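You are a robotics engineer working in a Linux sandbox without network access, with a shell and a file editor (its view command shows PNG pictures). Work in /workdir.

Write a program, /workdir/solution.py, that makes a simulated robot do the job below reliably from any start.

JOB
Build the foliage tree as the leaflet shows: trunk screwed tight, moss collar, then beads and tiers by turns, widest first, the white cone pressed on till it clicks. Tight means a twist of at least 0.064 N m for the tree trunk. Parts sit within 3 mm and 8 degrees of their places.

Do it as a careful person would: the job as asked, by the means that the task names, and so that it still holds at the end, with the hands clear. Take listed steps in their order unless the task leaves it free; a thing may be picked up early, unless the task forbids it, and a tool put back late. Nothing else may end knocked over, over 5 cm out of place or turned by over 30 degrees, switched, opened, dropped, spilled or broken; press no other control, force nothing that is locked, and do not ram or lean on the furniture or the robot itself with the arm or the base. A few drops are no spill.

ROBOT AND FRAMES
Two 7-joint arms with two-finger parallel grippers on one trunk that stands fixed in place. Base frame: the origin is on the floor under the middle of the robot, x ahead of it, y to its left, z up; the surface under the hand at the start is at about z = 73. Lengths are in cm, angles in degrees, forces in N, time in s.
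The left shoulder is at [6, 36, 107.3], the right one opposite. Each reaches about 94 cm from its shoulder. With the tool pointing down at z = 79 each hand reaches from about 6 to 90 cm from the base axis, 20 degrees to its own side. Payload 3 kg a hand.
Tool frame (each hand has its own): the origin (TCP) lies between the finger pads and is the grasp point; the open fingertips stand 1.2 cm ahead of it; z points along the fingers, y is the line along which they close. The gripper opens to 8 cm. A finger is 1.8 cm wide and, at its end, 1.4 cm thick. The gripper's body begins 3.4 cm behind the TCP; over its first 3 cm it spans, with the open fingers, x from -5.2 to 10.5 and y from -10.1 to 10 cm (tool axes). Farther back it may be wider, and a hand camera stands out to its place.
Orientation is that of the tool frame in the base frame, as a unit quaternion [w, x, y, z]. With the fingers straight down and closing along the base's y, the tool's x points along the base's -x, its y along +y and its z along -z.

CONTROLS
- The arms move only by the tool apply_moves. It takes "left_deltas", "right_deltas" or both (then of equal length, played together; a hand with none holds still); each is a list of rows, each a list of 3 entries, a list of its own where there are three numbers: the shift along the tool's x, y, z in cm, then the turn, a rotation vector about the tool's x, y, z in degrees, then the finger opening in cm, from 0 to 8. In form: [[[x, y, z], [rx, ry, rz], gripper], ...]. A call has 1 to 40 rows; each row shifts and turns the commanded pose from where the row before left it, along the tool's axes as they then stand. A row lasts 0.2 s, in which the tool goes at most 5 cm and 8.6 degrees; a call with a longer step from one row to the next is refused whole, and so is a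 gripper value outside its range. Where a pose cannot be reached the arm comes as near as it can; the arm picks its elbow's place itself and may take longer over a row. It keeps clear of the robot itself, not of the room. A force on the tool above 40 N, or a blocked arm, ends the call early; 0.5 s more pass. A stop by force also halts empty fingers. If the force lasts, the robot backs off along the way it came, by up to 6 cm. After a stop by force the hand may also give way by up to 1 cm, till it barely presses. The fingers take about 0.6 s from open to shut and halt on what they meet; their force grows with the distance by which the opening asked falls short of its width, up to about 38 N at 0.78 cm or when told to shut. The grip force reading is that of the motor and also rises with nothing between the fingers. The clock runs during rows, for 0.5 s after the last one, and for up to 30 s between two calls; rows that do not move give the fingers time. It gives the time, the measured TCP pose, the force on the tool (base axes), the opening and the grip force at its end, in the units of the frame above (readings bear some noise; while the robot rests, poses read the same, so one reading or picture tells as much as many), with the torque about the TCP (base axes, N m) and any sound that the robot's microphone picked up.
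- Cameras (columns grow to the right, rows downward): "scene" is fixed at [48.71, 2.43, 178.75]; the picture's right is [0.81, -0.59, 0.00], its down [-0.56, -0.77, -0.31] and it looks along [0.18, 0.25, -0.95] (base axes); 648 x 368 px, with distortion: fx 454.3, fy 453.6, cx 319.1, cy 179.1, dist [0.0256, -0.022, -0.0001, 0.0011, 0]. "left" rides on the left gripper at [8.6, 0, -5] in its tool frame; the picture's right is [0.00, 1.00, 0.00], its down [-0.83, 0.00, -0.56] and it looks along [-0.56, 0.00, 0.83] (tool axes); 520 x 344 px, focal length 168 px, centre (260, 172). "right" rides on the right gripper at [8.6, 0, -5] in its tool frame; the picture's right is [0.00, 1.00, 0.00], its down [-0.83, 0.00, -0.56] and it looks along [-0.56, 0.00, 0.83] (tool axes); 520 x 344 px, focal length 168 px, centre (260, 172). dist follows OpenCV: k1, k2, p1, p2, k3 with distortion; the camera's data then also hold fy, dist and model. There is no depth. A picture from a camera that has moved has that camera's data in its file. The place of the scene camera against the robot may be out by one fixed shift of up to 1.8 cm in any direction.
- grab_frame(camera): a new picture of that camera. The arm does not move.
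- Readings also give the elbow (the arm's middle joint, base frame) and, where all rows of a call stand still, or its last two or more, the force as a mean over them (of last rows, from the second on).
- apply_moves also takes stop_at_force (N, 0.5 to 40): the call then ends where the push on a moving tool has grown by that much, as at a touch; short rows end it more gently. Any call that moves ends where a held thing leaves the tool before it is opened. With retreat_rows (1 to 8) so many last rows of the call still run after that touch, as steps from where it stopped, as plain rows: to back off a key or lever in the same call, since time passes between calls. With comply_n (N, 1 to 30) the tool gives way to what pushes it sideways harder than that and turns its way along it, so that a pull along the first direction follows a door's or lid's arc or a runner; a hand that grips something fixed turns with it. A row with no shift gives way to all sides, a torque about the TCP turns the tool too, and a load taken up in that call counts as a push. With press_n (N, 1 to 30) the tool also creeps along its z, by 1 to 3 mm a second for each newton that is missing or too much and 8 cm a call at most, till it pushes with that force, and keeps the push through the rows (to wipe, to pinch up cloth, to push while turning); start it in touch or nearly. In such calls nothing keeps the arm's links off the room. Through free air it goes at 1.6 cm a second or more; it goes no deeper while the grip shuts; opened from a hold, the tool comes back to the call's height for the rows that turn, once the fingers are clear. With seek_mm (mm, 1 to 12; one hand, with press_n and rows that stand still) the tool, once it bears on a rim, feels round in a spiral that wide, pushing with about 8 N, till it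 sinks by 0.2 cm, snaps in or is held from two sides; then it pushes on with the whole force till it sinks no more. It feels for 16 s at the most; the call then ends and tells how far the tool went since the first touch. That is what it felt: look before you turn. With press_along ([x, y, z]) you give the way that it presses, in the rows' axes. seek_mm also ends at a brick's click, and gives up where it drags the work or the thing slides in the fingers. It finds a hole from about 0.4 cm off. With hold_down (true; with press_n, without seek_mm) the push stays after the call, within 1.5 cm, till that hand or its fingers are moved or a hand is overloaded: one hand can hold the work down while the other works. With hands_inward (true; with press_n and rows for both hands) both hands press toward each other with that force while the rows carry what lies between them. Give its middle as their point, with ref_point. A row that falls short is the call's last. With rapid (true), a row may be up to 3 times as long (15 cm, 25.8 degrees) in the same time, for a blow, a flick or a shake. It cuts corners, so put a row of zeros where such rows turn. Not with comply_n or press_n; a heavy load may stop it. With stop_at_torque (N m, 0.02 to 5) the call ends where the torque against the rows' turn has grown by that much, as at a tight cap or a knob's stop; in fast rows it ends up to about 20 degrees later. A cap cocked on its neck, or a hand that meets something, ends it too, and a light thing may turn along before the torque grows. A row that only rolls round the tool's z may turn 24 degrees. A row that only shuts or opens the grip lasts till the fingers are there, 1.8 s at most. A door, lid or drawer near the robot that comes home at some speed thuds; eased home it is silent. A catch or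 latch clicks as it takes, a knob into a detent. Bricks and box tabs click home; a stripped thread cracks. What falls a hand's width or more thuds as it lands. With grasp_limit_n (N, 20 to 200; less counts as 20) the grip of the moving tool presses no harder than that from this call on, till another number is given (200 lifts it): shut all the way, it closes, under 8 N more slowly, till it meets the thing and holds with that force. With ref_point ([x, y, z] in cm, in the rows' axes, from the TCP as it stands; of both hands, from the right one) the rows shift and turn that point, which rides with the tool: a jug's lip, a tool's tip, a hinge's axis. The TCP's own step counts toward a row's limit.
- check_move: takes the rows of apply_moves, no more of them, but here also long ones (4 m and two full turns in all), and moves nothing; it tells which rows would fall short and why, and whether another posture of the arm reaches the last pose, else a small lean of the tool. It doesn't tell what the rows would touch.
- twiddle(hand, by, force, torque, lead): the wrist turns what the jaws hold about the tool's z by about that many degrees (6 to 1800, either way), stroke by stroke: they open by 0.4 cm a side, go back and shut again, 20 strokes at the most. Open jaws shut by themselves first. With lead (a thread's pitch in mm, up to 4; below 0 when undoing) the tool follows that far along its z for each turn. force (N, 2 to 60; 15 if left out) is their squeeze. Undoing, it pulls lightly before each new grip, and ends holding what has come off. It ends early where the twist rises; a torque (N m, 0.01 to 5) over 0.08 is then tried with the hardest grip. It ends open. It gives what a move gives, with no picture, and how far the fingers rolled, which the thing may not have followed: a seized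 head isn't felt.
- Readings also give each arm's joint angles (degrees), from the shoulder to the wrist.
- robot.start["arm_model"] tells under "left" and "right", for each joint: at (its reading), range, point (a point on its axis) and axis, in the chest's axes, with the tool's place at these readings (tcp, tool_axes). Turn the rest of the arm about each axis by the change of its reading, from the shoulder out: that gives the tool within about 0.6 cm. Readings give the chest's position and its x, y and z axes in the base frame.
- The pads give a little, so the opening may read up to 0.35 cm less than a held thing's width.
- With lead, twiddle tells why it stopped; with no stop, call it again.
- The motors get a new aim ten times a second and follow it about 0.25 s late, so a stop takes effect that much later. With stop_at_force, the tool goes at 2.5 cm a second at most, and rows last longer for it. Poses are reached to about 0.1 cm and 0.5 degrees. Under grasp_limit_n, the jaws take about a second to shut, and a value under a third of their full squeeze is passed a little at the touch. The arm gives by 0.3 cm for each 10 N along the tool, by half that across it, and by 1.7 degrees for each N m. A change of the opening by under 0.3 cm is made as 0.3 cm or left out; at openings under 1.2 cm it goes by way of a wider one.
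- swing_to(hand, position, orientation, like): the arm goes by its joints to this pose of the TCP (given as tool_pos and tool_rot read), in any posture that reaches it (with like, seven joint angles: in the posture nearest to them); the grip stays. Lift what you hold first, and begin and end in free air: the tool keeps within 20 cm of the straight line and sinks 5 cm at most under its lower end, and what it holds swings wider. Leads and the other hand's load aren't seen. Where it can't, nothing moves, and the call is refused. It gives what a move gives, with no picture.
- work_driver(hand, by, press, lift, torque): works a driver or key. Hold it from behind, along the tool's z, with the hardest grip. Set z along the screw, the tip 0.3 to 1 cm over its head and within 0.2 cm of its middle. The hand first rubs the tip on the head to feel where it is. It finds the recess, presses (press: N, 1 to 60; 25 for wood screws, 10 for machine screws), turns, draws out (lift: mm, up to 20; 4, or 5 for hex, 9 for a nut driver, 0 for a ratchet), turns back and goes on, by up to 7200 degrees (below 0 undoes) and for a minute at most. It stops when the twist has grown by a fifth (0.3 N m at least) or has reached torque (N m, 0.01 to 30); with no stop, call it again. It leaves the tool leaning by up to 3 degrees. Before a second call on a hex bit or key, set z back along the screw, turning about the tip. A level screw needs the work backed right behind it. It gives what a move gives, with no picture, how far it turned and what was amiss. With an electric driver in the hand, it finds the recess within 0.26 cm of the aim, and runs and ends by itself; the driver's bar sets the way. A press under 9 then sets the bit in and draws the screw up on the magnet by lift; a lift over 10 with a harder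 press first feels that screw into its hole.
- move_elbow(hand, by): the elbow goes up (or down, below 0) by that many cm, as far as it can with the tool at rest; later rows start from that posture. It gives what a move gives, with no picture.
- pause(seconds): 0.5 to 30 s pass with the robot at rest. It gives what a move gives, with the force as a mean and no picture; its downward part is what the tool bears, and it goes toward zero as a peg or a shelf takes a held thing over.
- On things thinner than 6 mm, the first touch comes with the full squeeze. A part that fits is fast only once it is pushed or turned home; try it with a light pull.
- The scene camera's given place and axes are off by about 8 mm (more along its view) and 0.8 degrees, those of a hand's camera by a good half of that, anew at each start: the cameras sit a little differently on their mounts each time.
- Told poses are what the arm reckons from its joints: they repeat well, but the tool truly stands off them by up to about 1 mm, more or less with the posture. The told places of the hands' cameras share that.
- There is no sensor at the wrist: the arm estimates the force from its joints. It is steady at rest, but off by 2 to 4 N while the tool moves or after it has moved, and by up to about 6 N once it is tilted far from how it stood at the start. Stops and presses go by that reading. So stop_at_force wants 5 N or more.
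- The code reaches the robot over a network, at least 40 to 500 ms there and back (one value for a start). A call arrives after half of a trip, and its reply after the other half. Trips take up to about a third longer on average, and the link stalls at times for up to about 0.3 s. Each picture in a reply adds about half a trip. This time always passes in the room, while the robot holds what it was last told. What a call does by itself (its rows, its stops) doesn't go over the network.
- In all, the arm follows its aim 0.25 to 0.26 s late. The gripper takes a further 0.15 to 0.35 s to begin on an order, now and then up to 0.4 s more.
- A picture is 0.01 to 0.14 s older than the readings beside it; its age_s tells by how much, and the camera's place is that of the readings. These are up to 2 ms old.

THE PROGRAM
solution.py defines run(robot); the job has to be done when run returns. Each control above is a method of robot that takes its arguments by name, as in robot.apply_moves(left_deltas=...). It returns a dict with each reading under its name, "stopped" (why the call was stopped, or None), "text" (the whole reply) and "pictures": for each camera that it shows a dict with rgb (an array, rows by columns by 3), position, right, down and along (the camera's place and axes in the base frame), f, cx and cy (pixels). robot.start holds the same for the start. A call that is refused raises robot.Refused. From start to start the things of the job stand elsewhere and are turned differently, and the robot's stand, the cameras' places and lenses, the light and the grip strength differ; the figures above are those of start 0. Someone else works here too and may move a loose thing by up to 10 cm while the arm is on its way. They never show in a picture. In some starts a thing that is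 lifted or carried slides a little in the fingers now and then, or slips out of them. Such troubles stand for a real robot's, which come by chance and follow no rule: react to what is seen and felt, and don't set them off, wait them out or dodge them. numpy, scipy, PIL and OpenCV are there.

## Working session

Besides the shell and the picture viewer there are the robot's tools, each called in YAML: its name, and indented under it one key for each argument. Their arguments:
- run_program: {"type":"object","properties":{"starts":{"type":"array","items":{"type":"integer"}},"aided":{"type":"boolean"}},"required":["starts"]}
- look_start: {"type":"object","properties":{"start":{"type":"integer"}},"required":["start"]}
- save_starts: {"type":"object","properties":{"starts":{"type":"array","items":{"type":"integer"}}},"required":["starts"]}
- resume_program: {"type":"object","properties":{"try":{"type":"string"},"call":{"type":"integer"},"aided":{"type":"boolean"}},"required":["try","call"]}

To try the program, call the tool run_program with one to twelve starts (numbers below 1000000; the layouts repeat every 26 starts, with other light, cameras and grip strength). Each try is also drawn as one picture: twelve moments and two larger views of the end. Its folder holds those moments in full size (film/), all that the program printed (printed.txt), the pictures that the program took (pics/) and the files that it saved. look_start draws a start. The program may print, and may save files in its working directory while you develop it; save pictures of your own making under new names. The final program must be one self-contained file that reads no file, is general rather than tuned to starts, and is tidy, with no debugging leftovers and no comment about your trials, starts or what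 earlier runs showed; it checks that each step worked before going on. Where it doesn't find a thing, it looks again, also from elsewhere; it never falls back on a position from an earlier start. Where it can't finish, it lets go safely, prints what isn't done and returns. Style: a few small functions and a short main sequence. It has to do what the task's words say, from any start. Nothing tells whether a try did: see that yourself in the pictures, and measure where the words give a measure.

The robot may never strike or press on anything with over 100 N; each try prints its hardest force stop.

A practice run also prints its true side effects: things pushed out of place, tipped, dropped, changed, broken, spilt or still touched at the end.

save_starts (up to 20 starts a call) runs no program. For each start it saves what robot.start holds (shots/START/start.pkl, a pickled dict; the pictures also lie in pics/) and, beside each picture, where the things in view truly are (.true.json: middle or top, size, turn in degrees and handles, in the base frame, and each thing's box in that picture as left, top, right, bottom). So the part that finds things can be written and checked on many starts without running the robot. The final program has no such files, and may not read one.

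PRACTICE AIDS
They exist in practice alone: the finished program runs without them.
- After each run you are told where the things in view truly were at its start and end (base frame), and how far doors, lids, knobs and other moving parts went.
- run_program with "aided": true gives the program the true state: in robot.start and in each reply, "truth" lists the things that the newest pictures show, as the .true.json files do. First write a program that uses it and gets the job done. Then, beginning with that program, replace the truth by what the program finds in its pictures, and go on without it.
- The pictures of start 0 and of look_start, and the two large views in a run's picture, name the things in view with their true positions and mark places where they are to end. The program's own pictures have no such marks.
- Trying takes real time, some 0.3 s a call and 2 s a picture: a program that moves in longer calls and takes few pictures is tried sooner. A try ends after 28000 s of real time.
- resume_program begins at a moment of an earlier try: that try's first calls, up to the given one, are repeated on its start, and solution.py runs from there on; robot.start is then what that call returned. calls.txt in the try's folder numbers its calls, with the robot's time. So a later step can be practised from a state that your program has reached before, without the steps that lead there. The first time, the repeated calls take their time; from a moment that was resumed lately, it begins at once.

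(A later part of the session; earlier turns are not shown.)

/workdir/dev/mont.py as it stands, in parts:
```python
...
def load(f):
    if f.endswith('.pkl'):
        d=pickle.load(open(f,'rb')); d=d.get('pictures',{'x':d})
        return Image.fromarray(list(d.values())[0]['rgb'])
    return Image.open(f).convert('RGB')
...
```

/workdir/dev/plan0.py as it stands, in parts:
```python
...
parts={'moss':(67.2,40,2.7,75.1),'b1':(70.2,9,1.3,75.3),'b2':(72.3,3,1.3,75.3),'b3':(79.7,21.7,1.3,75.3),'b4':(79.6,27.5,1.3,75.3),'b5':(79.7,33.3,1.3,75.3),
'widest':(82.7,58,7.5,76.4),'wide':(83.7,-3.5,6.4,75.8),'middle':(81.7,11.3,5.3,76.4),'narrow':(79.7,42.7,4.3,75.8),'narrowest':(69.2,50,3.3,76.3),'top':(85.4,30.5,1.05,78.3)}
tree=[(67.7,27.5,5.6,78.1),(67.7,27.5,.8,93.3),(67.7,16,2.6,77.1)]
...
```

```bash
cd /workdir; sed -e 's/ q=\[[^]]*\]//' runs/009_start1/printed.txt | grep -v "^apply_moves\|^pause\|^    \[\]" | sed -e "s/\"left joints allow[^\"]*\"//" | cut -c1-190
```

```text
    []
t=96.6 left p=[67.68 27.5  90.68]  F=[0.1, -0.1, -1.6] M=[0.16, 0.15, 0.03] gap=2.56 gf=0.1 stop=None
    []
t=98.0 left p=[67.65 27.46 90.7 ]  F=[-2.2, 0.8, -1.5] M=[0.08, -0.13, 0.02] gap=2.56 gf=0.0 stop=None
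t=99.3 left p=[67.65 27.47 90.7 ]  F=[-2.2, 0.8, -1.4] M=[0.08, -0.13, 0.03] gap=2.56 gf=0.0 stop=None
t=100.6 left p=[67.66 27.47 90.7 ]  F=[-1.8, 1.0, -1.5] M=[0.05, -0.12, 0.02] gap=1.53 gf=27.9 stop=None
t=101.9 left p=[67.66 27.47 90.7 ]  F=[-1.8, 1.0, -1.5] M=[0.04, -0.12, 0.03] gap=1.53 gf=28.1 stop=None
   T tree trunk [67.6, 27.5, 85.7] yaw -80.0 tilt 0 [78.1, 93.3]
   T concrete tree base [67.7, 27.5, 76.8] yaw -90.0 tilt 0 [74.1, 79.5]
    []
t=104.4 left p=[67.67 27.47 90.7 ]  F=[-0.8, 0.1, -0.8] M=[0.18, -0.06, 0.12] gap=1.53 gf=28.3 stop=None
    []
t=106.4 left p=[67.67 27.48 90.69]  F=[-0.4, -0.8, -1.7] M=[0.27, -0.07, 0.12] gap=1.53 gf=28.6 stop=None
   T tree trunk [67.7, 27.5, 85.7] yaw -86.0 tilt 0 [78.1, 93.3]
   T concrete tree base [67.7, 27.5, 76.8] yaw -90.0 tilt 0 [74.1, 79.5]
    []
t=108.7 left p=[67.66 27.48 90.69]  F=[-1.3, 0.5, -1.7] M=[0.06, -0.01, 0.17] gap=1.53 gf=28.3 stop=None
    []
t=110.7 left p=[67.66 27.47 90.69]  F=[-1.6, -0.1, -1.8] M=[0.1, -0.05, 0.25] gap=1.55 gf=27.9 stop=None
   T tree trunk [67.7, 27.5, 85.7] yaw -91.0 tilt 0 [78.1, 93.3]
   T concrete tree base [67.7, 27.5, 76.8] yaw -90.0 tilt 0 [74.1, 79.5]
t=112.4 left p=[67.66 27.47 90.69]  F=[-1.7, -0.2, -1.8] M=[0.1, -0.08, 0.15] gap=2.65 gf=0.1 stop=None
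t=113.7 left p=[67.66 27.47 90.69]  F=[-1.8, -0.2, -1.8] M=[0.11, -0.08, 0.15] gap=2.65 gf=0.1 stop=None
t=115.1 left p=[67.66 27.47 90.69]  F=[-1.7, -0.2, -1.7] M=[0.11, -0.08, 0.13] gap=1.55 gf=27.5 stop=None
    [, 'stopped in row 2 (left hand): the torque grew by the amount asked; the commanded pose is now the measured one']
t=116.2 left p=[67.66 27.48 90.69]  F=[-2.2, 1.0, -1.2] M=[0.05, -0.1, 0.13] gap=1.55 gf=28.4 stop=stopped in row 2 (left hand): the torque grew by the amount asked; the commanded pose is no
   T tree trunk [67.7, 27.5, 85.7] yaw -90.0 tilt 0 [78.1, 93.3]
   T concrete tree base [67.7, 27.5, 76.8] yaw -90.0 tilt 0 [74.1, 79.5]
t=118.0 left p=[67.66 27.47 90.69]  F=[-2.3, 0.9, -1.3] M=[0.04, -0.09, 0.17] gap=2.65 gf=0.2 stop=None
twiddle {'hand': 'left', 'by': 60, 'force': 30, 'torque': 0.08, 'lead': 1.25} 
    ['fingers rolled: 1.0', 'strokes: 2', 'stopped: the twist at the wrist rose to the torque asked for']
t=129.6 left p=[67.63 27.47 90.69]  F=[-0.2, -0.4, -0.4] M=[0.18, 0.06, 0.0] gap=2.54 gf=0.0 stop=the twist at the wrist rose to the torque asked for
   T tree trunk [67.6, 27.6, 85.7] yaw -86.0 tilt 0 [78.1, 93.3]
   T concrete tree base [67.6, 27.6, 76.8] yaw -92.0 tilt 0 [74.1, 79.5]
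twiddle {'hand': 'left', 'by': 60, 'force': 30, 'torque': 0.1, 'lead': 1.25} 
    ['fingers rolled: 2.0', 'strokes: 2', 'stopped: the twist at the wrist rose to the torque asked for']
t=141.8 left p=[67.62 27.47 90.68]  F=[-0.1, 1.0, 0.1] M=[-0.02, -0.02, 0.06] gap=2.54 gf=0.2 stop=the twist at the wrist rose to the torque asked for
   T tree trunk [67.6, 27.6, 85.7] yaw -89.0 tilt 0 [78.1, 93.3]
   T concrete tree base [67.6, 27.6, 76.8] yaw -92.0 tilt 0 [74.1, 79.5]
twiddle {'hand': 'left', 'by': 60, 'force': 30, 'torque': 0.12, 'lead': 1.25} 
    ['fingers rolled: 2.0', 'strokes: 2', 'stopped: the twist at the wrist rose to the torque asked for']
t=154.1 left p=[67.57 27.36 90.68]  F=[-0.4, 0.0, -0.7] M=[0.19, 0.01, -0.02] gap=2.54 gf=0.1 stop=the twist at the wrist rose to the torque asked for
   T tree trunk [67.6, 27.6, 85.7] yaw -91.0 tilt 0 [78.1, 93.3]
   T concrete tree base [67.6, 27.6, 76.8] yaw -92.0 tilt 0 [74.1, 79.5]
```

```bash
cd /workdir; cat > dev/motion.py <<'EOF'
import numpy as np
import cv2
from scipy.spatial.transform import Rotation

UP = np.array([0.0, 0.0, 1.0])

# Balls that cover the arm. Forearm: along it from the wrist, sideways, radius. Hand: tool x, y, z, radius.
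FOREARM = np.array([(0, 0, 5.6), (0, 4, 5.6), (0, 7.5, 5.6), (-5, 9.5, 3.5), (-9, 9, 3.5), (-13, 8.5, 3.5),
                    (-18, 5, 5), (-22, 0, 6), (-28, 0, 6), (-34, 0, 6)], float)
HAND = np.array([(0, 0, -24.5, 4.8), (0, 0, -20.7, 5), (0, 0, -16, 4.8), (0, 0, -13.5, 4.8), (0, 6.5, -13.5, 2.5),
                 (9.6, 0, -6.6, 2.2), (6, 0, -8.2, 1.5)]
                + [(0, y, z, r) for y in (-8, -5, -2, 2, 5, 8) for z, r in ((-5.7, 2.6), (-8, 3.2))])


class Stuck(Exception):
    """A step that can't be done."""


def attitude(yaw, lean):
    """Tool axes for fingers down, camera on the side 'yaw' + 180; the hand leans away from the camera by 'lean'."""
    angles = np.stack(np.broadcast_arrays(yaw, lean), -1)
    return Rotation.from_euler("ZY", angles, degrees=True).as_matrix() @ np.diag([-1.0, 1.0, -1.0])


def tip_drop(lean):
    """How far the lowest edge of the fingertips lies under the TCP."""
    return 1.2 * np.cos(np.radians(lean)) + 0.9 * np.abs(np.sin(np.radians(lean)))


class Arm:
    """One arm: its readings, its kinematics and its moves in the base frame."""

    def __init__(self, robot, side):
        self.robot, self.side, self.state = robot, side, robot.start
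        self.opening = min(8.0, self.gap)
        model, chest = robot.start["arm_model"][side], np.array(robot.start["chest position"])
        axes = np.array(robot.start["chest axes"])
        self.pivots, self.tcp0 = np.array(model["point"]) @ axes + chest, np.array(model["tcp"]) @ axes + chest
        self.axes0, self.rot0 = np.array(model["axis"]) @ axes, (np.array(model["tool_axes"]) @ axes).T
        self.joints0, self.limits = np.array(model["at"]), np.array(model["range"])

    pos = property(lambda self: np.array(self.state[self.side + "_tool_pos"]))
    gap = property(lambda self: self.state[self.side + "_finger_gap"])
    joints = property(lambda self: np.array(self.state[self.side + "_joint angles"]))
    rot = property(lambda self: Rotation.from_quat(np.roll(self.state[self.side + "_tool_rot"], -1)).as_matrix())

    def forward(self, joints):
        """Joint pivots and axes, TCP and tool axes for many postures."""
        rot, shift, pivots, axes = np.tile(np.eye(3), (len(joints), 1, 1)), 0.0, [], []
        for pivot, axis, angle in zip(self.pivots, self.axes0, np.radians(joints - self.joints0).T):
            pivots.append(rot @ pivot + shift)
            axes.append(rot @ axis)
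            rot = rot @ Rotation.from_rotvec(angle[:, None] * axis).as_matrix()
            shift = pivots[-1] - rot @ pivot
        return np.stack(pivots, 1), np.stack(axes, 1), rot @ self.tcp0 + shift, rot @ self.rot0

    def inverse(self, pos, rot, joints):
        """Postures near 'joints' for many poses, and how far each stays from the joint limits (degrees)."""
        joints, mid = joints.copy(), self.limits[6].mean()
        for _ in range(16):
            pivots, axes, at, turned = self.forward(joints)
            miss = np.c_[(pos - at) / 20, Rotation.from_matrix(rot @ turned.swapaxes(1, 2)).as_rotvec()]
            jac = np.concatenate([np.cross(axes, at[:, None] - pivots) / 20, axes], 2)
            step = (jac @ np.linalg.solve(jac.swapaxes(1, 2) @ jac + 0.002 * np.eye(6), miss[..., None]))[..., 0]
            joints += np.degrees(step / np.maximum(1, 2 * np.abs(step).max(1, keepdims=True)))
            joints[:, 3] = joints[:, 3].clip(30, 170)
            joints[:, 6] = (joints[:, 6] - mid + 180) % 360 - 180 + mid
        spare = np.minimum(joints - self.limits[:, 0], self.limits[:, 1] - joints).min(1)
        spare = np.minimum(spare, 1.5 * (joints[:, 3] - 33))
        return joints, np.where(np.linalg.norm(miss, axis=1) < 0.005, spare, -99)

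    def balls(self, joints, opening):
        """Centres and radii of the balls that cover forearm, hand and (the last four) fingers."""
        pivots, axes, pos, rot = self.forward(joints)
        along = axes[:, 4] * np.sign(np.sum(axes[:, 4] * (pivots[:, 4] - pivots[:, 3]), 1))[:, None]
        forearm = pivots[:, None, 4] + FOREARM[:, :2] @ np.stack([along, -axes[:, 5]], 1)
        hand = np.r_[HAND, [(0, s * (opening / 2 + y), z, r) for s in (-1, 1) for y, z, r in ((0.7, 0, 1), (1.6, -2.2, 1.2))]]
        return np.concatenate([forearm, pos[:, None] + hand[:, :3] @ rot.swapaxes(1, 2)], 1), np.r_[FOREARM[:, 2], hand[:, 3]]

    def rows(self, rows, **options):
        self.state = self.robot.apply_moves(**{self.side + "_deltas": rows}, **options)
        return self.state["stopped"]

    def move(self, pos, rot=None, step=3.5, **options):
        """Go straight to a pose, 'step' cm a row. Returns why it stopped short, or None."""
        start, shift = self.rot, np.asarray(pos) - self.pos
        turn = Rotation.from_matrix(start.T @ (start if rot is None else rot)).as_rotvec()
        n = int(max(1, np.ceil(np.linalg.norm(shift) / step), np.ceil(np.degrees(np.linalg.norm(turn)) / 7)))
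        rows = [[((start @ Rotation.from_rotvec(turn * i / n).as_matrix()).T @ shift / n).tolist(),
                 np.degrees(turn / n).tolist(), float(self.opening)] for i in range(n)]
        for i in range(0, n, 40):
            if self.rows(rows[i:i + 40], **options):
                return self.state["stopped"]

    def settle(self, pos, rot, held=(0, 0, 0)):
        """Bring the tool point 'held' to 'pos' as exactly as the arm can."""
        for i in range(4):
            turn = rot if i == 0 else self.rot
            if self.move(pos - turn @ held, turn) or np.linalg.norm(self.pos + self.rot @ held - pos) < 0.05:
                break

    def swing(self, pos, rot, like):
        quat = np.roll(Rotation.from_matrix(rot).as_quat(), 1)
        self.state = self.robot.swing_to(hand=self.side, position=list(map(float, pos)), orientation=quat.tolist(),
                                         like=like.tolist())

    def grip(self, opening, **options):
        self.opening = float(np.clip(opening, 0, 8))
        self.rows([[[0, 0, 0], [0, 0, 0], self.opening]], **options)

    def picture(self):
        return self.robot.grab_frame(camera=self.side)["pictures"][self.side]


def clearance(centres, radii, columns, floor, wall):
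    """Least gap between the balls and the columns (x, y, radius, top), the floor and the wall behind the board."""
    out = np.linalg.norm(centres[:, :, None, :2] - columns[:, :2], axis=-1) - columns[:, 2]
    over = centres[:, :, None, 2] - columns[:, 3]
    gap = (np.hypot(out.clip(0), over.clip(0)) + np.maximum(out, over).clip(None, 0)).min(2)
    gap = np.minimum(gap, centres @ wall[:3] + wall[3]) - radii
    gap[:, :-4] = np.minimum(gap[:, :-4], centres[:, :-4, 2] - radii[:-4] - floor + 1)
    gap[:, -4:] = 3 * gap[:, -4:]
    return gap.min(1)


def plan(arm, xy, tip_z, high_z, opening, room, leans, liking=15):
    """The best way to stand with the fingertips at xy, tip_z, come down from high_z: room left, lean, axes, posture."""
    yaw, lean, elbow = (a.ravel() for a in np.meshgrid(np.arange(-180, 180, 12.0), leans, (-35, 0, 35)))
    rot, pos = attitude(yaw, lean), np.c_[np.tile(xy, (len(yaw), 1)), tip_z + tip_drop(lean)]
    sense = arm.axes0[0, 2]
    heading = np.degrees(np.arctan2(*(xy - arm.pivots[0, :2])[::-1]))
    seed = np.tile([0.0, 45, 0, 90, 0, 40, 0], (len(yaw), 1))
    seed[:, 0], seed[:, 2], seed[:, 6] = sense * heading - 0.7 * elbow, elbow, sense * (heading - yaw)
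    low, spare = arm.inverse(pos, rot, seed)
    high, spare_high = arm.inverse(np.c_[pos[:, :2], np.full(len(pos), high_z)], rot, low)
    spare = np.minimum(spare, spare_high)
    gap = np.where(spare > 8, clearance(*arm.balls(low, opening), *room), -99)
    score = (np.minimum(gap, 3) + 0.1 * np.minimum(gap, 5) + 0.04 * np.minimum(spare, 25) - 0.025 * np.abs(lean - liking)
             - 0.008 * np.abs(low[:, 2]) - 0.001 * np.abs(high - arm.joints).max(1))
    best = np.argmax(score)
    return gap[best], lean[best], rot[best], high[best], low[best]
EOF
cat > dev/debug.py <<'EOF'


# ---------------------------------------------------------------- development logging
import pickle as _pickle, zlib as _zlib, time as _time
np.set_printoptions(precision=2, suppress=True, linewidth=200)
class Logged:
    def __init__(s, robot):
        s.r = robot; s.start = robot.start; s.Refused = robot.Refused; s.last = robot.start; s.log = []; s.tag = ''; s.n = 0
        s.truth = robot.start.get('truth')
    def __getattr__(s, name):
        def f(**kw):
            r = getattr(s.r, name)(**kw); s.n += 1
            if 'truth' in r: s.truth = r['truth']
            if name == 'grab_frame':
                p = r['pictures'][kw['camera']]
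                s.log.append(dict(n=s.n, tag=s.tag, cam=kw['camera'], pic={k: (cv2.imencode('.png', v)[1] if k == 'rgb' else v) for k, v in p.items()},
                                  state={k: v for k, v in s.last.items() if k not in ('pictures', 'truth', 'text', 'arm_model')}, truth=r.get('truth')))
            elif name != 'check_move':
                s.last = r
                extra = [l for l in r['text'].split('\n') if not l.startswith(('left_', 'right_', 'chest', 'clock', 'truth', 'left joints', 'right joints', 'stops so far'))]
                h = 'right' if 'right_deltas' in kw or kw.get('hand') == 'right' else 'left'
                print(f"  #{s.n} {r['clock']:.0f}s {name[:5]} {h[0]} {r[h+'_tool_pos']} gap {r[h+'_finger_gap']} gf {r[h+'_grasp_force']} F {r[h+'_force']} q {[round(a) for a in r[h+'_joint angles']]}", ' | '.join(e[:90] for e in extra))
            return r
        return f
    def save(s):
        _pickle.dump(dict(log=s.log, start={k: v for k, v in s.start.items() if k != 'pictures'}), open('log.pkl', 'wb'))
_run = run
def run(robot):
    global LOG
    LOG = Logged(robot)
    try: _run(LOG)
    finally: LOG.save()
EOF
cat > dev/aided.py <<'EOF'


PART = {"collar": (2.7, 1.0, 5.4, 0.8), "bead": (1.3, 1.2, 2.6, 1.0), "topper": (1.05, 4.2, 2.1, 4.0),
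        "widest": (7.5, 2.3, 3.0, 0.6), "wide": (6.4, 1.7, 3.0, 0.6), "middle": (5.3, 2.3, 3.0, 0.6),
        "narrow": (4.3, 1.7, 3.0, 0.6), "narrowest": (3.3, 2.2, 3.0, 0.6), "base": (5.6, 4.0, 0, 0), "trunk": (.8, 15.2, 1.6, 3.8)}
NAMES = {"moss collar": "collar", "spacer bead": "bead", "white cone topper": "topper", "tree trunk": "trunk", "concrete tree base": "base",
         **{k + " tier": k for k in ("widest", "wide", "middle", "narrow", "narrowest")}}
FLOOR = 74.1; WALL = np.array([-.89, 0, .45, 94.65 * .89 - 73 * .45]); HIGH = 101


def run(robot):
    L, R = Arm(robot, "left"), Arm(robot, "right")
    def snap(tag):
        robot.tag = tag; L.picture()
        return [dict(kind=NAMES[t['name']], p=np.array(t['centre']), tilt=t['tilt'], z=t['foot_top_z'], yaw=t['yaw']) for t in robot.truth if t['name'] in NAMES]
    R.move([42, -42, 108])
    things = []
    for y in (50, 28, 6):
        L.move([64, y, 106], attitude(0, 0)); things = snap('survey')
    base = next(t for t in things if t['kind'] == 'base'); trunk = next(t for t in things if t['kind'] == 'trunk')
    fixed = [(*trunk['p'][:2], 2.8, 77.1)]
    def room(skip, extra=()):
        return np.array(fixed + list(extra) + [(*t['p'][:2], PART[t['kind']][0], FLOOR + PART[t['kind']][1]) for t in things if t is not skip]), FLOOR, WALL
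    def update(t, seen):
        c = [s for s in seen if s['kind'] == t['kind'] and not any(o is not t and o['kind'] == t['kind'] and np.linalg.norm(o['p'] - s['p']) < .5 for o in things) and (s['p'][2] < 77.5 or t['kind'] == 'trunk')]
        s = min(c, key=lambda s: np.linalg.norm(s['p'] - t['p']))
        d = np.linalg.norm(s['p'] - t['p'])
        if d > .15: print('!! MOVED', t['kind'], t['p'], '->', s['p'], 'tilt', s['tilt'])
        t.update(s); return d
    def held(t, tag):
        seen = snap(tag)
        c = [s for s in seen if s['kind'] == t['kind']]
        if not c: print('!! not seen', t['kind']); return None
        s = min(c, key=lambda s: np.linalg.norm(s['p'] - L.pos)); loc = L.rot.T @ (s['p'] - L.pos)
        print('  held', tag, 'loc', loc, 'tilt', s['tilt'], 'gap', L.gap)
        if L.gap < 1: print('!! LOST', [(x['p'], x['tilt']) for x in c]); return None
        return loc
    def pick(t, leans, liking):
        r, h, w, d = PART[t['kind']]
        for i in range(3):
            gap, lean, rot, high, low = plan(L, t['p'][:2], FLOOR + h - d, HIGH, w + 1.6, room(t), leans, liking)
            print('PICK', t['kind'], t['p'], 'room', round(gap, 1), 'lean', lean, 'low', low.round())
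            at = np.r_[t['p'][:2], FLOOR + h - d + tip_drop(lean)]
            L.swing([*at[:2], HIGH], rot, high); L.opening = 8
            L.move(at + 4.5 * UP, rot)
            if update(t, snap('look ' + t['kind'])) > .5: L.move([*L.pos[:2], HIGH]); continue
            L.opening = min(8, w + 1.6); at[:2] = t['p'][:2]
            L.settle(at + 1.5 * UP, rot); L.move(at, step=.3, stop_at_force=6)
            if update(t, snap('open ' + t['kind'])) > .5: L.move([*L.pos[:2], HIGH]); continue
            L.grip(0); l0 = held(t, 'shut ' + t['kind'])
            L.move([*L.pos[:2], HIGH])
            return lean, l0
    def carry(t, xy, tip_z, lean, extra=()):
        gap, lean, rot, high, low = plan(L, xy, tip_z, HIGH, PART[t['kind']][2] + 1.2, room(t, extra), [lean])
        print('CARRY', xy, 'room', round(gap, 1), 'low', low.round())
        L.swing([*xy, HIGH], rot, high); return rot
    LEANS = np.arange(-10, 41, 10.)
    for t, spot in zip([t for t in things if t['kind'] in ('bead', 'topper') and abs(t['p'][1] - 27.5) < 8], [(65, -1), (66, -8), (64, 58), (70, 63)]):
        lean, l0 = pick(t, LEANS, 15); r, h, w, d = PART[t['kind']]
        rot = carry(t, np.array(spot, float), FLOOR + h - d, lean)
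        L.move([*spot, FLOOR + h - d + tip_drop(lean) + 1.2], rot); l1 = held(t, 'carried ' + t['kind'])
        L.move(L.pos - 1.2 * UP, step=.2, stop_at_force=6); L.grip(w + 1.6); L.move([*spot, HIGH])
        t['p'][:2] = spot
    # trunk
    pick(trunk, [0.], 0); things.remove(trunk); rot = L.rot
    L.move([*base['p'][:2], HIGH]); L.move([*base['p'][:2], 93.2], rot); l1 = held(trunk, 'carried trunk')
    base = next(t for t in snap('carried trunk') if t['kind'] == 'base')
    L.settle(np.r_[base['p'][:2], 80.0], rot, held=np.array([l1[0], 0, 12.6])); L.move(L.pos - 2.2 * UP, step=.15, stop_at_force=6)
    for i in range(3):
        L.state = robot.twiddle(hand='left', by=1800, force=15, torque=.11, lead=1.25)
        if L.state['stopped']: break
    L.opening = 8; print([s for s in snap('screwed') if s['kind'] in ('trunk', 'base')])
    L.move([*L.pos[:2], HIGH]); tree = [(*base['p'][:2], .8, 93.3)]; fixed += tree
    top = 78.1
    for kind in ['collar'] + [k for tier in ("widest", "wide", "middle", "narrow", "narrowest") for k in ('bead', tier)] + ['topper']:
        for attempt in range(3):
            t = min((t for t in things if t['kind'] == kind), key=lambda t: np.linalg.norm(t['p'] - base['p']))
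            lean, l0 = pick(t, LEANS, 15); r, h, w, d = PART[kind]
            fixed.remove(tree[0]); rot = carry(t, base['p'][:2], 91 if kind != 'topper' else 92.5, lean); fixed += tree
            L.move([*base['p'][:2], 97.5], rot); l1 = held(t, 'carried ' + kind)
            if l1 is not None: break
            L.move([*L.pos[:2], HIGH])
        axis = next(s for s in snap('carried ' + kind) if s['kind'] == 'trunk')['p'] if False else base['p']
        if np.linalg.norm(l1 - l0) > .17: print('!! SLID', l0, l1)
        L.settle(np.r_[axis[:2], 94.2 + (2 if kind == 'topper' else 0)], rot, held=l1 if np.linalg.norm(l1 - l0) > .17 else np.array([0, 0, 0]) + rot.T @ UP * (rot @ l1)[2])
        thick = {'collar': 1.0, 'bead': 1.2}.get(kind, 1.4)
        if kind == 'topper':
            L.move(L.pos - 2.4 * UP, step=.15, stop_at_force=6); held(t, 'touch topper')
            L.move(L.pos - 1.5 * UP, step=.1, stop_at_force=25); held(t, 'pressed topper')
        else:
            z = max(90.6, top + thick - d + tip_drop(lean) + .25)
            L.move([*L.pos[:2], z], step=.25, stop_at_force=6)
        L.grip(w + 1.4); L.opening = 8; L.move([*base['p'][:2], 97.5 + (3 if kind == 'topper' else 0)]); top += thick
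        seen = snap('placed ' + kind)
        print('  TREE', [(s['kind'], *s['p'].tolist(), s['tilt']) for s in sorted(seen, key=lambda s: s['z'][1]) if np.linalg.norm(s['p'][:2] - base['p'][:2]) < 2][-4:])
        base['p'][:2] = next(s for s in seen if s['kind'] == 'trunk')['p'][:2]
        things = [x for x in things if x is not t]; fixed.append((*base['p'][:2], r, top))
        L.move([*L.pos[:2], HIGH + (3 if kind == 'topper' else 0)])
EOF
sed -i 's/pick(trunk, \[0.\], 0); things.remove(trunk)/pick(trunk, [0.], 0); things = [x for x in things if x is not trunk]/' dev/aided.py
cat dev/motion.py dev/aided.py dev/debug.py > solution.py; python3 - <<'EOF'
import sys,pickle,time,numpy as np
sys.path.insert(0,'/workdir/dev')
from motion import *
np.set_printoptions(precision=1,suppress=True,linewidth=200)
class Rb: start=pickle.load(open('/workdir/shots/4/start.pkl','rb'))
L=Arm(Rb,'left')
from plan0 import parts,tree,tiers
WALL = np.array([-.89, 0, .45, 94.65 * .89 - 73 * .45])
pre=[(67.7,27.5,5.6,78.1),(67.7,16,.8,89.2),(67.7,16,2.6,77.1)]
for n,v in parts.items():
    early=n in('b3','b4','b5','top')
    cols=np.array((pre if early else tree+tiers)+[w for m,w in parts.items() if m!=n and (early or m not in('b3','b4','b5','top'))])
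    t=time.time(); g,lean,rot,high,low=plan(L,np.array(v[:2]),74.3 if n[0] in 'bt' or n=='moss' else v[3]-.6,101,4.2,(cols,74.1,WALL),np.arange(-10,41,10.))
    print(n,round(g,1),lean,np.degrees(np.arctan2(-rot[0,1],rot[1,1])).round(),low,high,round(time.time()-t,2))
EOF
```

```text
moss 2.3 0.0 -84.0 [-18.6  42.   14.3 110.  -19.2  30.3 -75.1] [-26.6  15.8  24.6 108.6  -7.8  57.1 -82.6] 0.13
b1 3.2 20.0 -120.0 [ 24.9  51.9   1.2  88.1 -31.6  42.9 -70.4] [ 22.9  29.1   5.6  88.  -25.3  64.6 -80.9] 0.11
b2 3.2 10.0 -0.0 [24.2 66.6  2.3 57.9  2.4 64.6 24. ] [24.  49.4  2.5 51.1  2.4 88.5 25.5] 0.11
b3 1.8 10.0 -60.0 [ 14.8  67.5  -3.9  56.7  -4.1  62.8 -44.8] [ 15.1  50.   -4.3  50.6  -4.1  86.2 -47.3] 0.11
b4 3.0 10.0 24.0 [ 4.  66.4  2.6 58.4  2.7 64.1 27.8] [ 3.7 49.   2.9 51.9  2.8 87.9 29.5] 0.11
b5 2.9 20.0 -156.0 [   1.8   53.6   -0.1   90.3  -25.8   19.7 -131.2] [  -3.1   28.4    7.6   93.5  -19.    41.9 -140.5] 0.1
widest 5.5 20.0 -96.0 [-14.2  68.8   2.5  55.1 -27.1  52.4 -93.4] [ -14.5   49.9    4.9   54.4  -24.2   71.1 -100.6] 0.11
wide 3.3 30.0 144.0 [  24.6   81.3    4.6   41.3    2.9   28.1 -194.1] [  24.1   53.6    4.    55.6    2.9   41.3 -192.1] 0.11
middle 4.7 10.0 168.0 [  18.7   64.9   -0.7   63.3   -0.7   41.9 -173.1] [  18.7   45.4   -0.7   62.2   -0.7   62.4 -173.5] 0.11
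narrow 4.4 20.0 108.0 [-7.1 57.5 -1.7 76.5 29.8 46.5 79.1] [-5.8 36.8 -5.3 76.  25.2 66.6 88.1] 0.1
narrowest 5.1 10.0 12.0 [-12.4  46.6  -0.1  93.3  -0.1  50.1  -0.4] [-12.4  26.4  -0.1  89.   -0.1  74.6  -0.5] 0.1
top 3.2 10.0 -132.0 [   8.    69.9   -4.8   55.2   -4.8   49.2 -122.5] [   8.4   49.7   -5.    53.9   -4.5   70.5 -125.3] 0.1
```

run_program:
  starts: [101,102,103]
  aided: true

```text
start 101: the program ran to its end; ended at 613 s after 376 calls; force stops 0; side effects: none; picture: runs/010_start101/film.png
truly, at the start (base frame, cm): moss collar middle [67.2, 40.0, 74.6], turned -90.0 degrees; spacer bead middle [79.7, 33.3, 74.7], turned -90.0 degrees; widest tier middle [82.7, 58.0, 75.2], turned -90.0 degrees; spacer bead middle [79.6, 27.5, 74.7], turned -90.0 degrees; wide tier middle [83.7, -3.5, 74.9], turned -90.0 degrees; spacer bead middle [79.7, 21.7, 74.7], turned -90.0 degrees; middle tier middle [81.7, 11.3, 75.2], turned -90.0 degrees; spacer bead middle [70.2, 9.0, 74.7], turned -90.0 degrees; narrow tier middle [79.7, 42.7, 74.9], turned -90.0 degrees; spacer bead middle [72.3, 3.0, 74.7], turned -90.0 degrees; narrowest tier middle [69.2, 50.0, 75.2], turned -90.0 degrees; tree trunk middle [67.7, 16.0, 81.7], turned -90.0 degrees; white cone topper middle [85.4, 30.5, 76.2], turned -90.0 degrees; concrete tree base middle [67.7, 27.5, 76.8], turned -90.0 degrees
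truly, at the end (base frame, cm): moss collar middle [67.6, 27.5, 78.6], turned -126.0 degrees; widest tier middle [67.6, 27.5, 80.5], turned -6.0 degrees; wide tier middle [67.6, 27.5, 83.4], turned -54.0 degrees; middle tier middle [67.6, 27.5, 85.7], turned -77.0 degrees; narrow tier middle [67.6, 27.5, 88.6], turned -121.0 degrees; narrowest tier middle [67.6, 27.5, 90.9], turned -125.0 degrees; tree trunk middle [67.6, 27.5, 85.7], turned -85.0 degrees; white cone topper middle [87.5, 21.7, 75.1], turned -100.0 degrees; concrete tree base middle [67.6, 27.5, 76.8], turned -91.0 degrees; tree board middle [76.2, 27.5, 75.0], turned -90.0 degrees; tree leaflet middle [104.3, 28.9, 86.3], turned -90.0 degrees
-21, 50, -1, 87, 2, 53, 1] 
  #354 583s apply l [68.23, 60.72, 77.04] gap 3.74 gf 0.1 F [1.3, 1.4, 1.9] q [-21, 50, -1, 86, 2, 54, 1] 
  #355 584s apply l [68.23, 60.76, 77.15] gap 3.74 gf 0.1 F [2.1, 1.8, 2.1] q [-21, 50, -1, 86, 2, 54, 1] 
  #356 585s apply l [68.18, 60.66, 77.15] gap 3.74 gf 0.1 F [2.7, 1.7, 2.0] q [-21, 50, -1, 87, 2, 53, 1] 
  #357 587s apply l [68.22, 60.6, 75.63] gap 3.74 gf 0.1 F [0.2, 1.8, 2.3] q [-20, 52, -1, 86, 2, 52, 1] 
  #359 588s apply l [68.22, 60.6, 75.63] gap 1.91 gf 40.8 F [0.7, 1.8, 2.1] q [-20, 52, -1, 86, 2, 52, 1] 
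  held shut topper loc [0.03 0.05 0.44] tilt 90 gap 1.91
  #361 591s apply l [68.16, 60.63, 100.96] gap 1.91 gf 40.6 F [2.5, 0.5, -1.4] q [-20, 31, -2, 82, 2, 77, 2] 
CARRY [67.6 27.5] room 2.2 low [  8.  26.  -0. 100.  -1.  63.  -4.]
  #362 594s swing l [67.58, 27.63, 101.02] gap 1.91 gf 41.3 F [0.2, -0.5, 1.6] q [8, 22, 0, 96, -1, 72, -4] 
  #363 596s apply l [67.64, 27.32, 97.51] gap 1.91 gf 40.9 F [1.0, 0.0, -0.3] q [8, 24, 0, 98, -1, 68, -4] 
  held carried topper loc [-0.02  0.07  0.41] tilt 90 gap 1.91
  #365 597s apply l [67.64, 27.53, 96.65] gap 1.91 gf 40.8 F [1.1, 0.6, -0.4] q [8, 24, 0, 99, -1, 67, -3] 
  #366 598s apply l [67.58, 27.57, 96.58] gap 1.91 gf 40.9 F [1.3, 1.2, 0.1] q [8, 24, 0, 99, -1, 66, -3] 
  #367 599s apply l [67.5, 27.44, 96.52] gap 1.91 gf 41.4 F [0.9, 2.0, 0.2] q [8, 24, 0, 99, -1, 66, -3] 
  #368 600s apply l [67.66, 27.51, 96.64] gap 1.91 gf 41.3 F [-0.1, 1.2, -0.8] q [8, 24, 0, 99, -1, 67, -3] 
  #369 604s apply l [67.61, 27.53, 94.73] gap 1.91 gf 41.0 F [1.2, -0.1, 0.9] q [8, 26, 0, 100, -1, 64, -3] stopped in row 16 (left hand): the force on the tool changed by as much as was asked; the 
  held touch topper loc [ 0.03 -0.05  0.44] tilt 90 gap 1.91
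  #371 608s apply l [67.66, 27.52, 94.74] gap 1.91 gf 41.4 F [1.7, 0.2, 3.6] q [8, 25, 0, 100, -1, 64, -3] stopped in row 14 (left hand): the force on the tool changed by as much as was asked; the 
  held pressed topper loc [-0.02 -0.03  0.44] tilt 90 gap 1.91
  #373 610s apply l [67.59, 27.56, 94.63] gap 3.53 gf 0.1 F [1.5, 0.1, 0.6] q [8, 25, 0, 100, -1, 64, -3] heard: thud
  #374 611s apply l [67.66, 27.48, 100.57] gap 7.96 gf 0.1 F [1.1, 0.9, 0.7] q [8, 22, 0, 97, -1, 71, -4] 
  TREE [('narrow', 67.6, 27.5, 88.6, 0), ('bead', 67.6, 27.5, 90.0, 0), ('narrowest', 67.6, 27.5, 90.9, 0), ('trunk', 67.6, 27.5, 85.7, 0)]
  #376 613s apply l [67.68, 27.5, 103.95] gap 7.96 gf 0.1 F [3.3, 1.5, -0.7] q [8, 20, 0, 94, -1, 76, -4]

start 102: the program ran to its end; ended at 560 s after 378 calls; force stops 0; side effects: none; picture: runs/010_start102/film.png
truly, at the start (base frame, cm): moss collar middle [67.2, 40.0, 74.6], turned -90.0 degrees; spacer bead middle [79.7, 33.3, 74.7], turned -90.0 degrees; widest tier middle [82.7, 58.0, 75.2], turned -90.0 degrees; spacer bead middle [79.6, 27.5, 74.7], turned -90.0 degrees; wide tier middle [83.7, -3.5, 74.9], turned -90.0 degrees; spacer bead middle [79.7, 21.7, 74.7], turned -90.0 degrees; middle tier middle [81.7, 11.3, 75.2], turned -90.0 degrees; spacer bead middle [70.2, 9.0, 74.7], turned -90.0 degrees; narrow tier middle [79.7, 42.7, 74.9], turned -90.0 degrees; spacer bead middle [72.3, 3.0, 74.7], turned -90.0 degrees; narrowest tier middle [69.2, 50.0, 75.2], turned -90.0 degrees; tree trunk middle [67.7, 16.0, 81.7], turned -90.0 degrees; white cone topper middle [85.4, 30.5, 76.2], turned -90.0 degrees; concrete tree base middle [67.7, 27.5, 76.8], turned -90.0 degrees
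truly, at the end (base frame, cm): moss collar middle [67.6, 27.4, 78.6], turned -124.0 degrees; widest tier middle [67.7, 27.5, 80.5], turned -6.0 degrees; wide tier middle [67.7, 27.5, 83.4], turned -54.0 degrees; middle tier middle [67.7, 27.5, 85.7], turned -66.0 degrees; narrow tier middle [67.7, 27.5, 88.6], turned -115.0 degrees; narrowest tier middle [67.7, 27.4, 90.9], turned -125.0 degrees; white cone topper middle [67.7, 27.4, 94.4], turned -153.0 degrees; concrete tree base middle [67.7, 27.4, 76.8], turned -92.0 degrees; tree board middle [76.2, 27.5, 75.0], turned -90.0 degrees; tree leaflet middle [104.3, 28.9, 86.3], turned -90.0 degrees
 q [-22, 55, -1, 78, 1, 58, 0] 
  #356 533s apply l [70.12, 62.92, 77.18] gap 3.74 gf 0.1 F [0.4, -1.1, 0.2] q [-22, 55, -1, 78, 1, 58, 1] 
  #357 534s apply l [70.1, 63.07, 77.1] gap 3.74 gf 0.1 F [-0.2, -1.1, 0.8] q [-22, 55, -1, 78, 1, 58, 0] 
  #358 535s apply l [70.06, 63.0, 77.2] gap 3.74 gf 0.1 F [-0.4, -0.9, -0.6] q [-22, 54, -1, 78, 1, 58, 0] 
  #359 536s apply l [70.14, 63.03, 75.58] gap 3.74 gf 0.0 F [-0.3, -0.7, 1.0] q [-22, 57, -1, 77, 1, 57, 0] 
  #361 538s apply l [70.1, 62.98, 75.55] gap 2.0 gf 39.6 F [-1.2, 1.7, 0.6] q [-22, 56, -1, 77, 1, 57, 0] 
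  held shut topper loc [ 0.02 -0.02 -0.66] tilt 1 gap 2.0
  #363 540s apply l [70.16, 63.0, 101.03] gap 2.0 gf 40.4 F [0.8, 0.1, 0.4] q [-22, 37, -2, 72, 1, 81, 0] 
CARRY [67.7 27.4] room 2.2 low [  8.  26.  -0. 100.  -1.  63.  -4.]
  #364 542s swing l [67.73, 27.45, 101.04] gap 2.0 gf 39.6 F [1.5, 1.8, 0.8] q [8, 22, 0, 96, -1, 72, -3] 
  #365 544s apply l [67.66, 27.37, 97.48] gap 2.0 gf 39.9 F [-1.0, 0.9, 0.8] q [8, 24, 0, 99, -1, 68, -4] 
  held carried topper loc [ 0.09  0.04 -0.72] tilt 0 gap 2.0
  #367 545s apply l [67.7, 27.35, 95.53] gap 2.0 gf 39.5 F [0.3, 1.3, 0.8] q [8, 25, 0, 99, -1, 66, -3] 
  #368 546s apply l [67.76, 27.44, 95.49] gap 1.99 gf 40.1 F [1.1, 1.2, 2.1] q [8, 25, 0, 99, -1, 66, -3] 
  #369 547s apply l [67.69, 27.35, 95.47] gap 1.99 gf 39.8 F [0.8, 1.1, 1.4] q [8, 25, 0, 99, -1, 66, -3] 
  #370 548s apply l [67.69, 27.36, 95.47] gap 1.99 gf 40.2 F [0.8, 1.2, 1.4] q [8, 25, 0, 99, -1, 66, -3] 
  #371 551s apply l [67.67, 27.45, 93.84] gap 1.99 gf 40.3 F [-0.7, 0.0, 1.4] q [8, 26, 0, 100, -1, 63, -3] stopped in row 16 (left hand): the force on the tool changed by as much as was asked; the 
  held touch topper loc [-0.02 -0.02 -0.67] tilt 2 gap 1.99
  #373 555s apply l [67.69, 27.43, 93.71] gap 1.99 gf 39.1 F [-3.0, -0.1, 3.6] q [8, 26, 0, 101, -1, 63, -3] heard: snap | stopped in row 15 (left hand): the force on the tool changed by as much as was asked; the 
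  held pressed topper loc [ 0.   -0.01 -0.7 ] tilt 1 gap 1.99
  #375 557s apply l [67.65, 27.43, 93.7] gap 3.48 gf 0.0 F [0.1, 0.4, -0.2] q [8, 26, 0, 101, -1, 62, -3] 
  #376 559s apply l [67.75, 27.36, 100.45] gap 8.0 gf 0.1 F [2.4, 1.3, 1.1] q [8, 22, 0, 96, -1, 72, -3] 
  TREE [('bead', 67.7, 27.4, 90.0, 0), ('narrowest', 67.7, 27.4, 90.9, 0), ('trunk', 67.7, 27.4, 85.7, 0), ('topper', 67.7, 27.4, 94.4, 0)]
  #378 560s apply l [67.76, 27.39, 104.02] gap 8.0 gf 0.0 F [1.8, 0.3, -1.4] q [8, 21, 0, 93, -1, 76, -3]

start 103: the program ran to its end; ended at 530 s after 358 calls; force stops 0; side effects: none; picture: runs/010_start103/film.png
truly, at the start (base frame, cm): moss collar middle [67.2, 40.0, 74.6], turned -90.0 degrees; spacer bead middle [79.7, 33.3, 74.7], turned -90.0 degrees; widest tier middle [82.7, 58.0, 75.2], turned -90.0 degrees; spacer bead middle [79.6, 27.5, 74.7], turned -90.0 degrees; wide tier middle [83.7, -3.5, 74.9], turned -90.0 degrees; spacer bead middle [79.7, 21.7, 74.7], turned -90.0 degrees; middle tier middle [81.7, 11.3, 75.2], turned -90.0 degrees; spacer bead middle [70.2, 9.0, 74.7], turned -90.0 degrees; narrow tier middle [79.7, 42.7, 74.9], turned -90.0 degrees; spacer bead middle [72.3, 3.0, 74.7], turned -90.0 degrees; narrowest tier middle [69.2, 50.0, 75.2], turned -90.0 degrees; tree trunk middle [67.7, 16.0, 81.7], turned -90.0 degrees; white cone topper middle [85.4, 30.5, 76.2], turned -90.0 degrees; concrete tree base middle [67.7, 27.5, 76.8], turned -90.0 degrees; tree board middle [76.2, 27.5, 75.0], turned -90.0 degrees
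truly, at the end (base frame, cm): moss collar middle [67.7, 27.4, 78.6], turned -121.0 degrees; widest tier middle [67.6, 27.3, 80.5], turned -6.0 degrees; wide tier middle [67.6, 27.3, 83.4], turned -54.0 degrees; middle tier middle [67.6, 27.3, 85.7], turned -70.0 degrees; narrow tier middle [67.6, 27.4, 88.6], turned -113.0 degrees; narrowest tier middle [67.6, 27.4, 90.9], turned -126.0 degrees; white cone topper middle [67.6, 27.4, 94.4], turned -150.0 degrees; concrete tree base middle [67.6, 27.4, 76.8], turned -92.0 degrees; tree board middle [76.2, 27.5, 75.0], turned -90.0 degrees; tree leaflet middle [104.3, 28.9, 86.3], turned -90.0 degrees
-1, 78, 1, 57, 1] 
  #336 506s apply l [70.13, 63.04, 77.11] gap 3.65 gf 0.0 F [-0.8, 0.9, -0.5] q [-22, 55, -1, 78, 1, 58, 0] 
  #337 507s apply l [70.14, 63.04, 77.21] gap 3.65 gf 0.1 F [-0.5, 0.0, -2.0] q [-22, 55, -1, 78, 1, 58, 0] 
  #338 508s apply l [70.01, 62.98, 77.1] gap 3.65 gf 0.1 F [-0.2, 1.0, -0.3] q [-22, 54, -1, 78, 1, 57, 0] 
  #339 509s apply l [70.11, 63.06, 75.7] gap 3.65 gf 0.1 F [-1.6, -0.3, 0.0] q [-22, 56, -1, 77, 2, 57, 0] 
  #341 511s apply l [70.1, 63.06, 75.69] gap 2.0 gf 41.2 F [-1.4, -0.3, 0.0] q [-22, 56, -1, 77, 2, 57, 0] 
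  held shut topper loc [ 0.11 -0.06 -0.5 ] tilt 0 gap 2.0
  #343 513s apply l [70.09, 62.84, 101.06] gap 2.0 gf 41.4 F [-0.2, -1.3, -1.2] q [-22, 36, -2, 73, 1, 81, 1] 
CARRY [67.6 27.4] room 2.2 low [  9.  26.  -0. 100.  -1.  63.  -4.]
  #344 515s swing l [67.61, 27.36, 101.03] gap 2.0 gf 41.4 F [-0.1, 1.0, -0.7] q [8, 22, 0, 96, -1, 72, -3] 
  #345 516s apply l [67.56, 27.42, 97.44] gap 2.0 gf 40.6 F [-0.6, -0.3, -0.3] q [8, 24, 0, 99, -1, 68, -4] 
  held carried topper loc [ 0.15 -0.03 -0.54] tilt 0 gap 2.0
  #347 517s apply l [67.63, 27.37, 95.69] gap 2.0 gf 40.7 F [-0.6, -0.5, -1.6] q [8, 25, 0, 99, 0, 66, -4] 
  #348 518s apply l [67.63, 27.39, 95.68] gap 2.0 gf 41.7 F [0.1, -0.1, -1.1] q [8, 25, 0, 99, -1, 66, -4] 
  #349 518s apply l [67.52, 27.43, 95.58] gap 2.0 gf 40.8 F [0.3, 0.0, 0.1] q [8, 25, 0, 100, -1, 66, -4] 
  #350 519s apply l [67.61, 27.41, 95.55] gap 2.0 gf 41.2 F [0.3, 0.8, -1.8] q [8, 25, 0, 99, -1, 66, -4] 
  #351 523s apply l [67.6, 27.46, 94.0] gap 2.0 gf 41.0 F [1.3, 0.0, 0.2] q [8, 26, 0, 100, -1, 64, -4] stopped in row 15 (left hand): the force on the tool changed by as much as was asked; the 
  held touch topper loc [ 0.08 -0.06 -0.49] tilt 0 gap 2.0
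  #353 527s apply l [67.67, 27.45, 93.86] gap 2.0 gf 41.3 F [-0.5, 1.1, 1.7] q [8, 26, 0, 100, -1, 63, -4] heard: snap | stopped in row 15 (left hand): the force on the tool changed by as much as was asked; the 
  held pressed topper loc [ 0.15 -0.07 -0.52] tilt 0 gap 2.0
  #355 528s apply l [67.53, 27.39, 93.81] gap 3.5 gf 0.0 F [0.0, -0.6, -0.4] q [8, 26, 0, 101, -1, 63, -3] 
  #356 530s apply l [67.65, 27.44, 100.51] gap 7.97 gf 0.0 F [-1.4, 0.7, -1.0] q [8, 22, 0, 96, -1, 72, -4] 
  TREE [('bead', 67.6, 27.4, 90.0, 0), ('narrowest', 67.6, 27.4, 90.9, 0), ('trunk', 67.6, 27.4, 85.7, 0), ('topper', 67.6, 27.4, 94.4, 0)]
  #358 530s apply l [67.64, 27.46, 103.91] gap 7.97 gf 0.0 F [-0.4, 0.2, -1.8] q [8, 20, 0, 94, -1, 76, -4]
```

```bash
cd /workdir; ls runs; for d in runs/*_start10[123]; do echo $d; grep -c . $d/printed.txt; grep '!!\|heard\|stopped\|reach' $d/printed.txt | sed -e 's/ q \[[^]]*\]//' | cut -c1-170; done | head -120
```

```text
002_start1
004_start1
005_start1
006_start1
007_start4
008_start1
009_start1
010_start101
010_start102
010_start103
runs/010_start101
373
  #75 116s apply l [70.06, 62.98, 90.46] gap 0.0 gf 27.7 F [2.2, 3.2, 2.3] heard: thud | stopped in row 4 (left hand): the held thing left the tool; the commanded pose is
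!! LOST [(array([68.1, 60.6, 75.1]), 95)]
  #98 145s apply l [68.32, 27.79, 92.12] gap 1.51 gf 41.3 F [4.1, 3.4, 1.6] stopped in row 7 (left hand): the force on the tool changed by as much as was asked; the c
  #100 228s twidd l [67.62, 27.46, 91.82] gap 2.52 gf 0.0 F [1.4, 1.4, 0.8] fingers rolled: 112.0 | strokes: 3 | stopped: the twist at the wrist rose to the torque asked 
  #144 289s apply l [67.73, 27.41, 90.53] gap 4.03 gf 0.0 F [-0.6, 1.2, 3.0] heard: thud
  #227 409s apply l [67.61, 27.53, 93.43] gap 2.45 gf 40.6 F [1.5, 1.5, 2.8] stopped in row 8 (left hand): the force on the tool changed by as much as was asked; the c
  #319 538s apply l [67.58, 27.54, 93.35] gap 2.48 gf 41.6 F [0.3, 1.3, -0.5] stopped in row 8 (left hand): the force on the tool changed by as much as was asked; the c
!! MOVED topper [70.  63.  76.2] -> [68.2 60.7 75.1] tilt 90
  #369 604s apply l [67.61, 27.53, 94.73] gap 1.91 gf 41.0 F [1.2, -0.1, 0.9] stopped in row 16 (left hand): the force on the tool changed by as much as was asked; the 
  #371 608s apply l [67.66, 27.52, 94.74] gap 1.91 gf 41.4 F [1.7, 0.2, 3.6] stopped in row 14 (left hand): the force on the tool changed by as much as was asked; the 
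  #373 610s apply l [67.59, 27.56, 94.63] gap 3.53 gf 0.1 F [1.5, 0.1, 0.6] heard: thud
runs/010_start102
375
  #23 32s apply l [65.09, -1.08, 76.81] gap 1.34 gf 0.0 F [-0.5, 1.0, -0.7] stopped in row 1 (left hand): the held thing left the tool; the commanded pose is now the 
  #77 107s apply l [70.17, 63.04, 75.71] gap 2.0 gf 40.5 F [1.7, 0.6, 0.9] stopped in row 7 (left hand): the force on the tool changed by as much as was asked; the c
  #96 129s apply l [67.72, 27.48, 91.13] gap 1.52 gf 40.0 F [-2.2, 0.1, -0.5] stopped in row 11 (left hand): the force on the tool changed by as much as was asked; the 
  #98 212s twidd l [67.75, 27.42, 90.78] gap 2.55 gf 0.1 F [-1.1, 1.5, 1.1] fingers rolled: 162.0 | strokes: 3 | stopped: the twist at the wrist rose to the torque asked 
  #117 235s apply l [67.74, 27.55, 90.82] gap 4.95 gf 39.5 F [1.7, -0.3, -1.1] stopped in row 19 (left hand): the force on the tool changed by as much as was asked; the 
  #118 236s apply l [67.73, 27.55, 90.83] gap 6.75 gf 0.0 F [-0.3, 0.4, 0.8] heard: thud
  #153 278s apply l [82.71, 58.02, 77.24] gap 4.59 gf 0.0 F [-1.8, 0.1, 3.5] stopped in row 6 (left hand): the force on the tool changed by as much as was asked; the c
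  #239 390s apply l [81.67, 11.25, 92.07] gap 0.0 gf 29.2 F [0.1, 1.5, -0.6] stopped in row 5 (left hand): the held thing left the tool; the commanded pose is now the 
!! LOST [(array([81.8, 11.3, 75.2]), 0)]
!! MOVED bead [64.  58.  74.7] -> [64.1 57.8 74.7] tilt 0
  #371 551s apply l [67.67, 27.45, 93.84] gap 1.99 gf 40.3 F [-0.7, 0.0, 1.4] stopped in row 16 (left hand): the force on the tool changed by as much as was asked; the 
  #373 555s apply l [67.69, 27.43, 93.71] gap 1.99 gf 39.1 F [-3.0, -0.1, 3.6] heard: snap | stopped in row 15 (left hand): the force on the tool changed by as much as wa
runs/010_start103
355
  #23 31s apply l [64.97, -0.99, 75.98] gap 2.32 gf 40.8 F [-1.3, 0.5, 0.7] stopped in row 7 (left hand): the force on the tool changed by as much as was asked; the c
  #98 130s apply l [67.65, 27.55, 91.11] gap 1.53 gf 41.6 F [-1.8, 1.6, 0.8] stopped in row 13 (left hand): the force on the tool changed by as much as was asked; the 
  #100 213s twidd l [67.7, 27.55, 90.88] gap 2.55 gf 0.0 F [-1.1, 0.6, -0.7] fingers rolled: 136.0 | strokes: 3 | stopped: the twist at the wrist rose to the torque asked
!! SLID [-0.3  -0.02  0.87] [-0.36 -0.08  1.26]
  #236 388s apply l [67.61, 27.42, 91.69] gap 2.51 gf 41.3 F [-3.2, 1.7, -1.7] stopped in row 20 (left hand): the force on the tool changed by as much as was asked; the 
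!! MOVED bead [66.  -8.  74.7] -> [65.8 -8.1 74.7] tilt 0
  #351 523s apply l [67.6, 27.46, 94.0] gap 2.0 gf 41.0 F [1.3, 0.0, 0.2] stopped in row 15 (left hand): the force on the tool changed by as much as was asked; the 
  #353 527s apply l [67.67, 27.45, 93.86] gap 2.0 gf 41.3 F [-0.5, 1.1, 1.7] heard: snap | stopped in row 15 (left hand): the force on the tool changed by as much as was 
```

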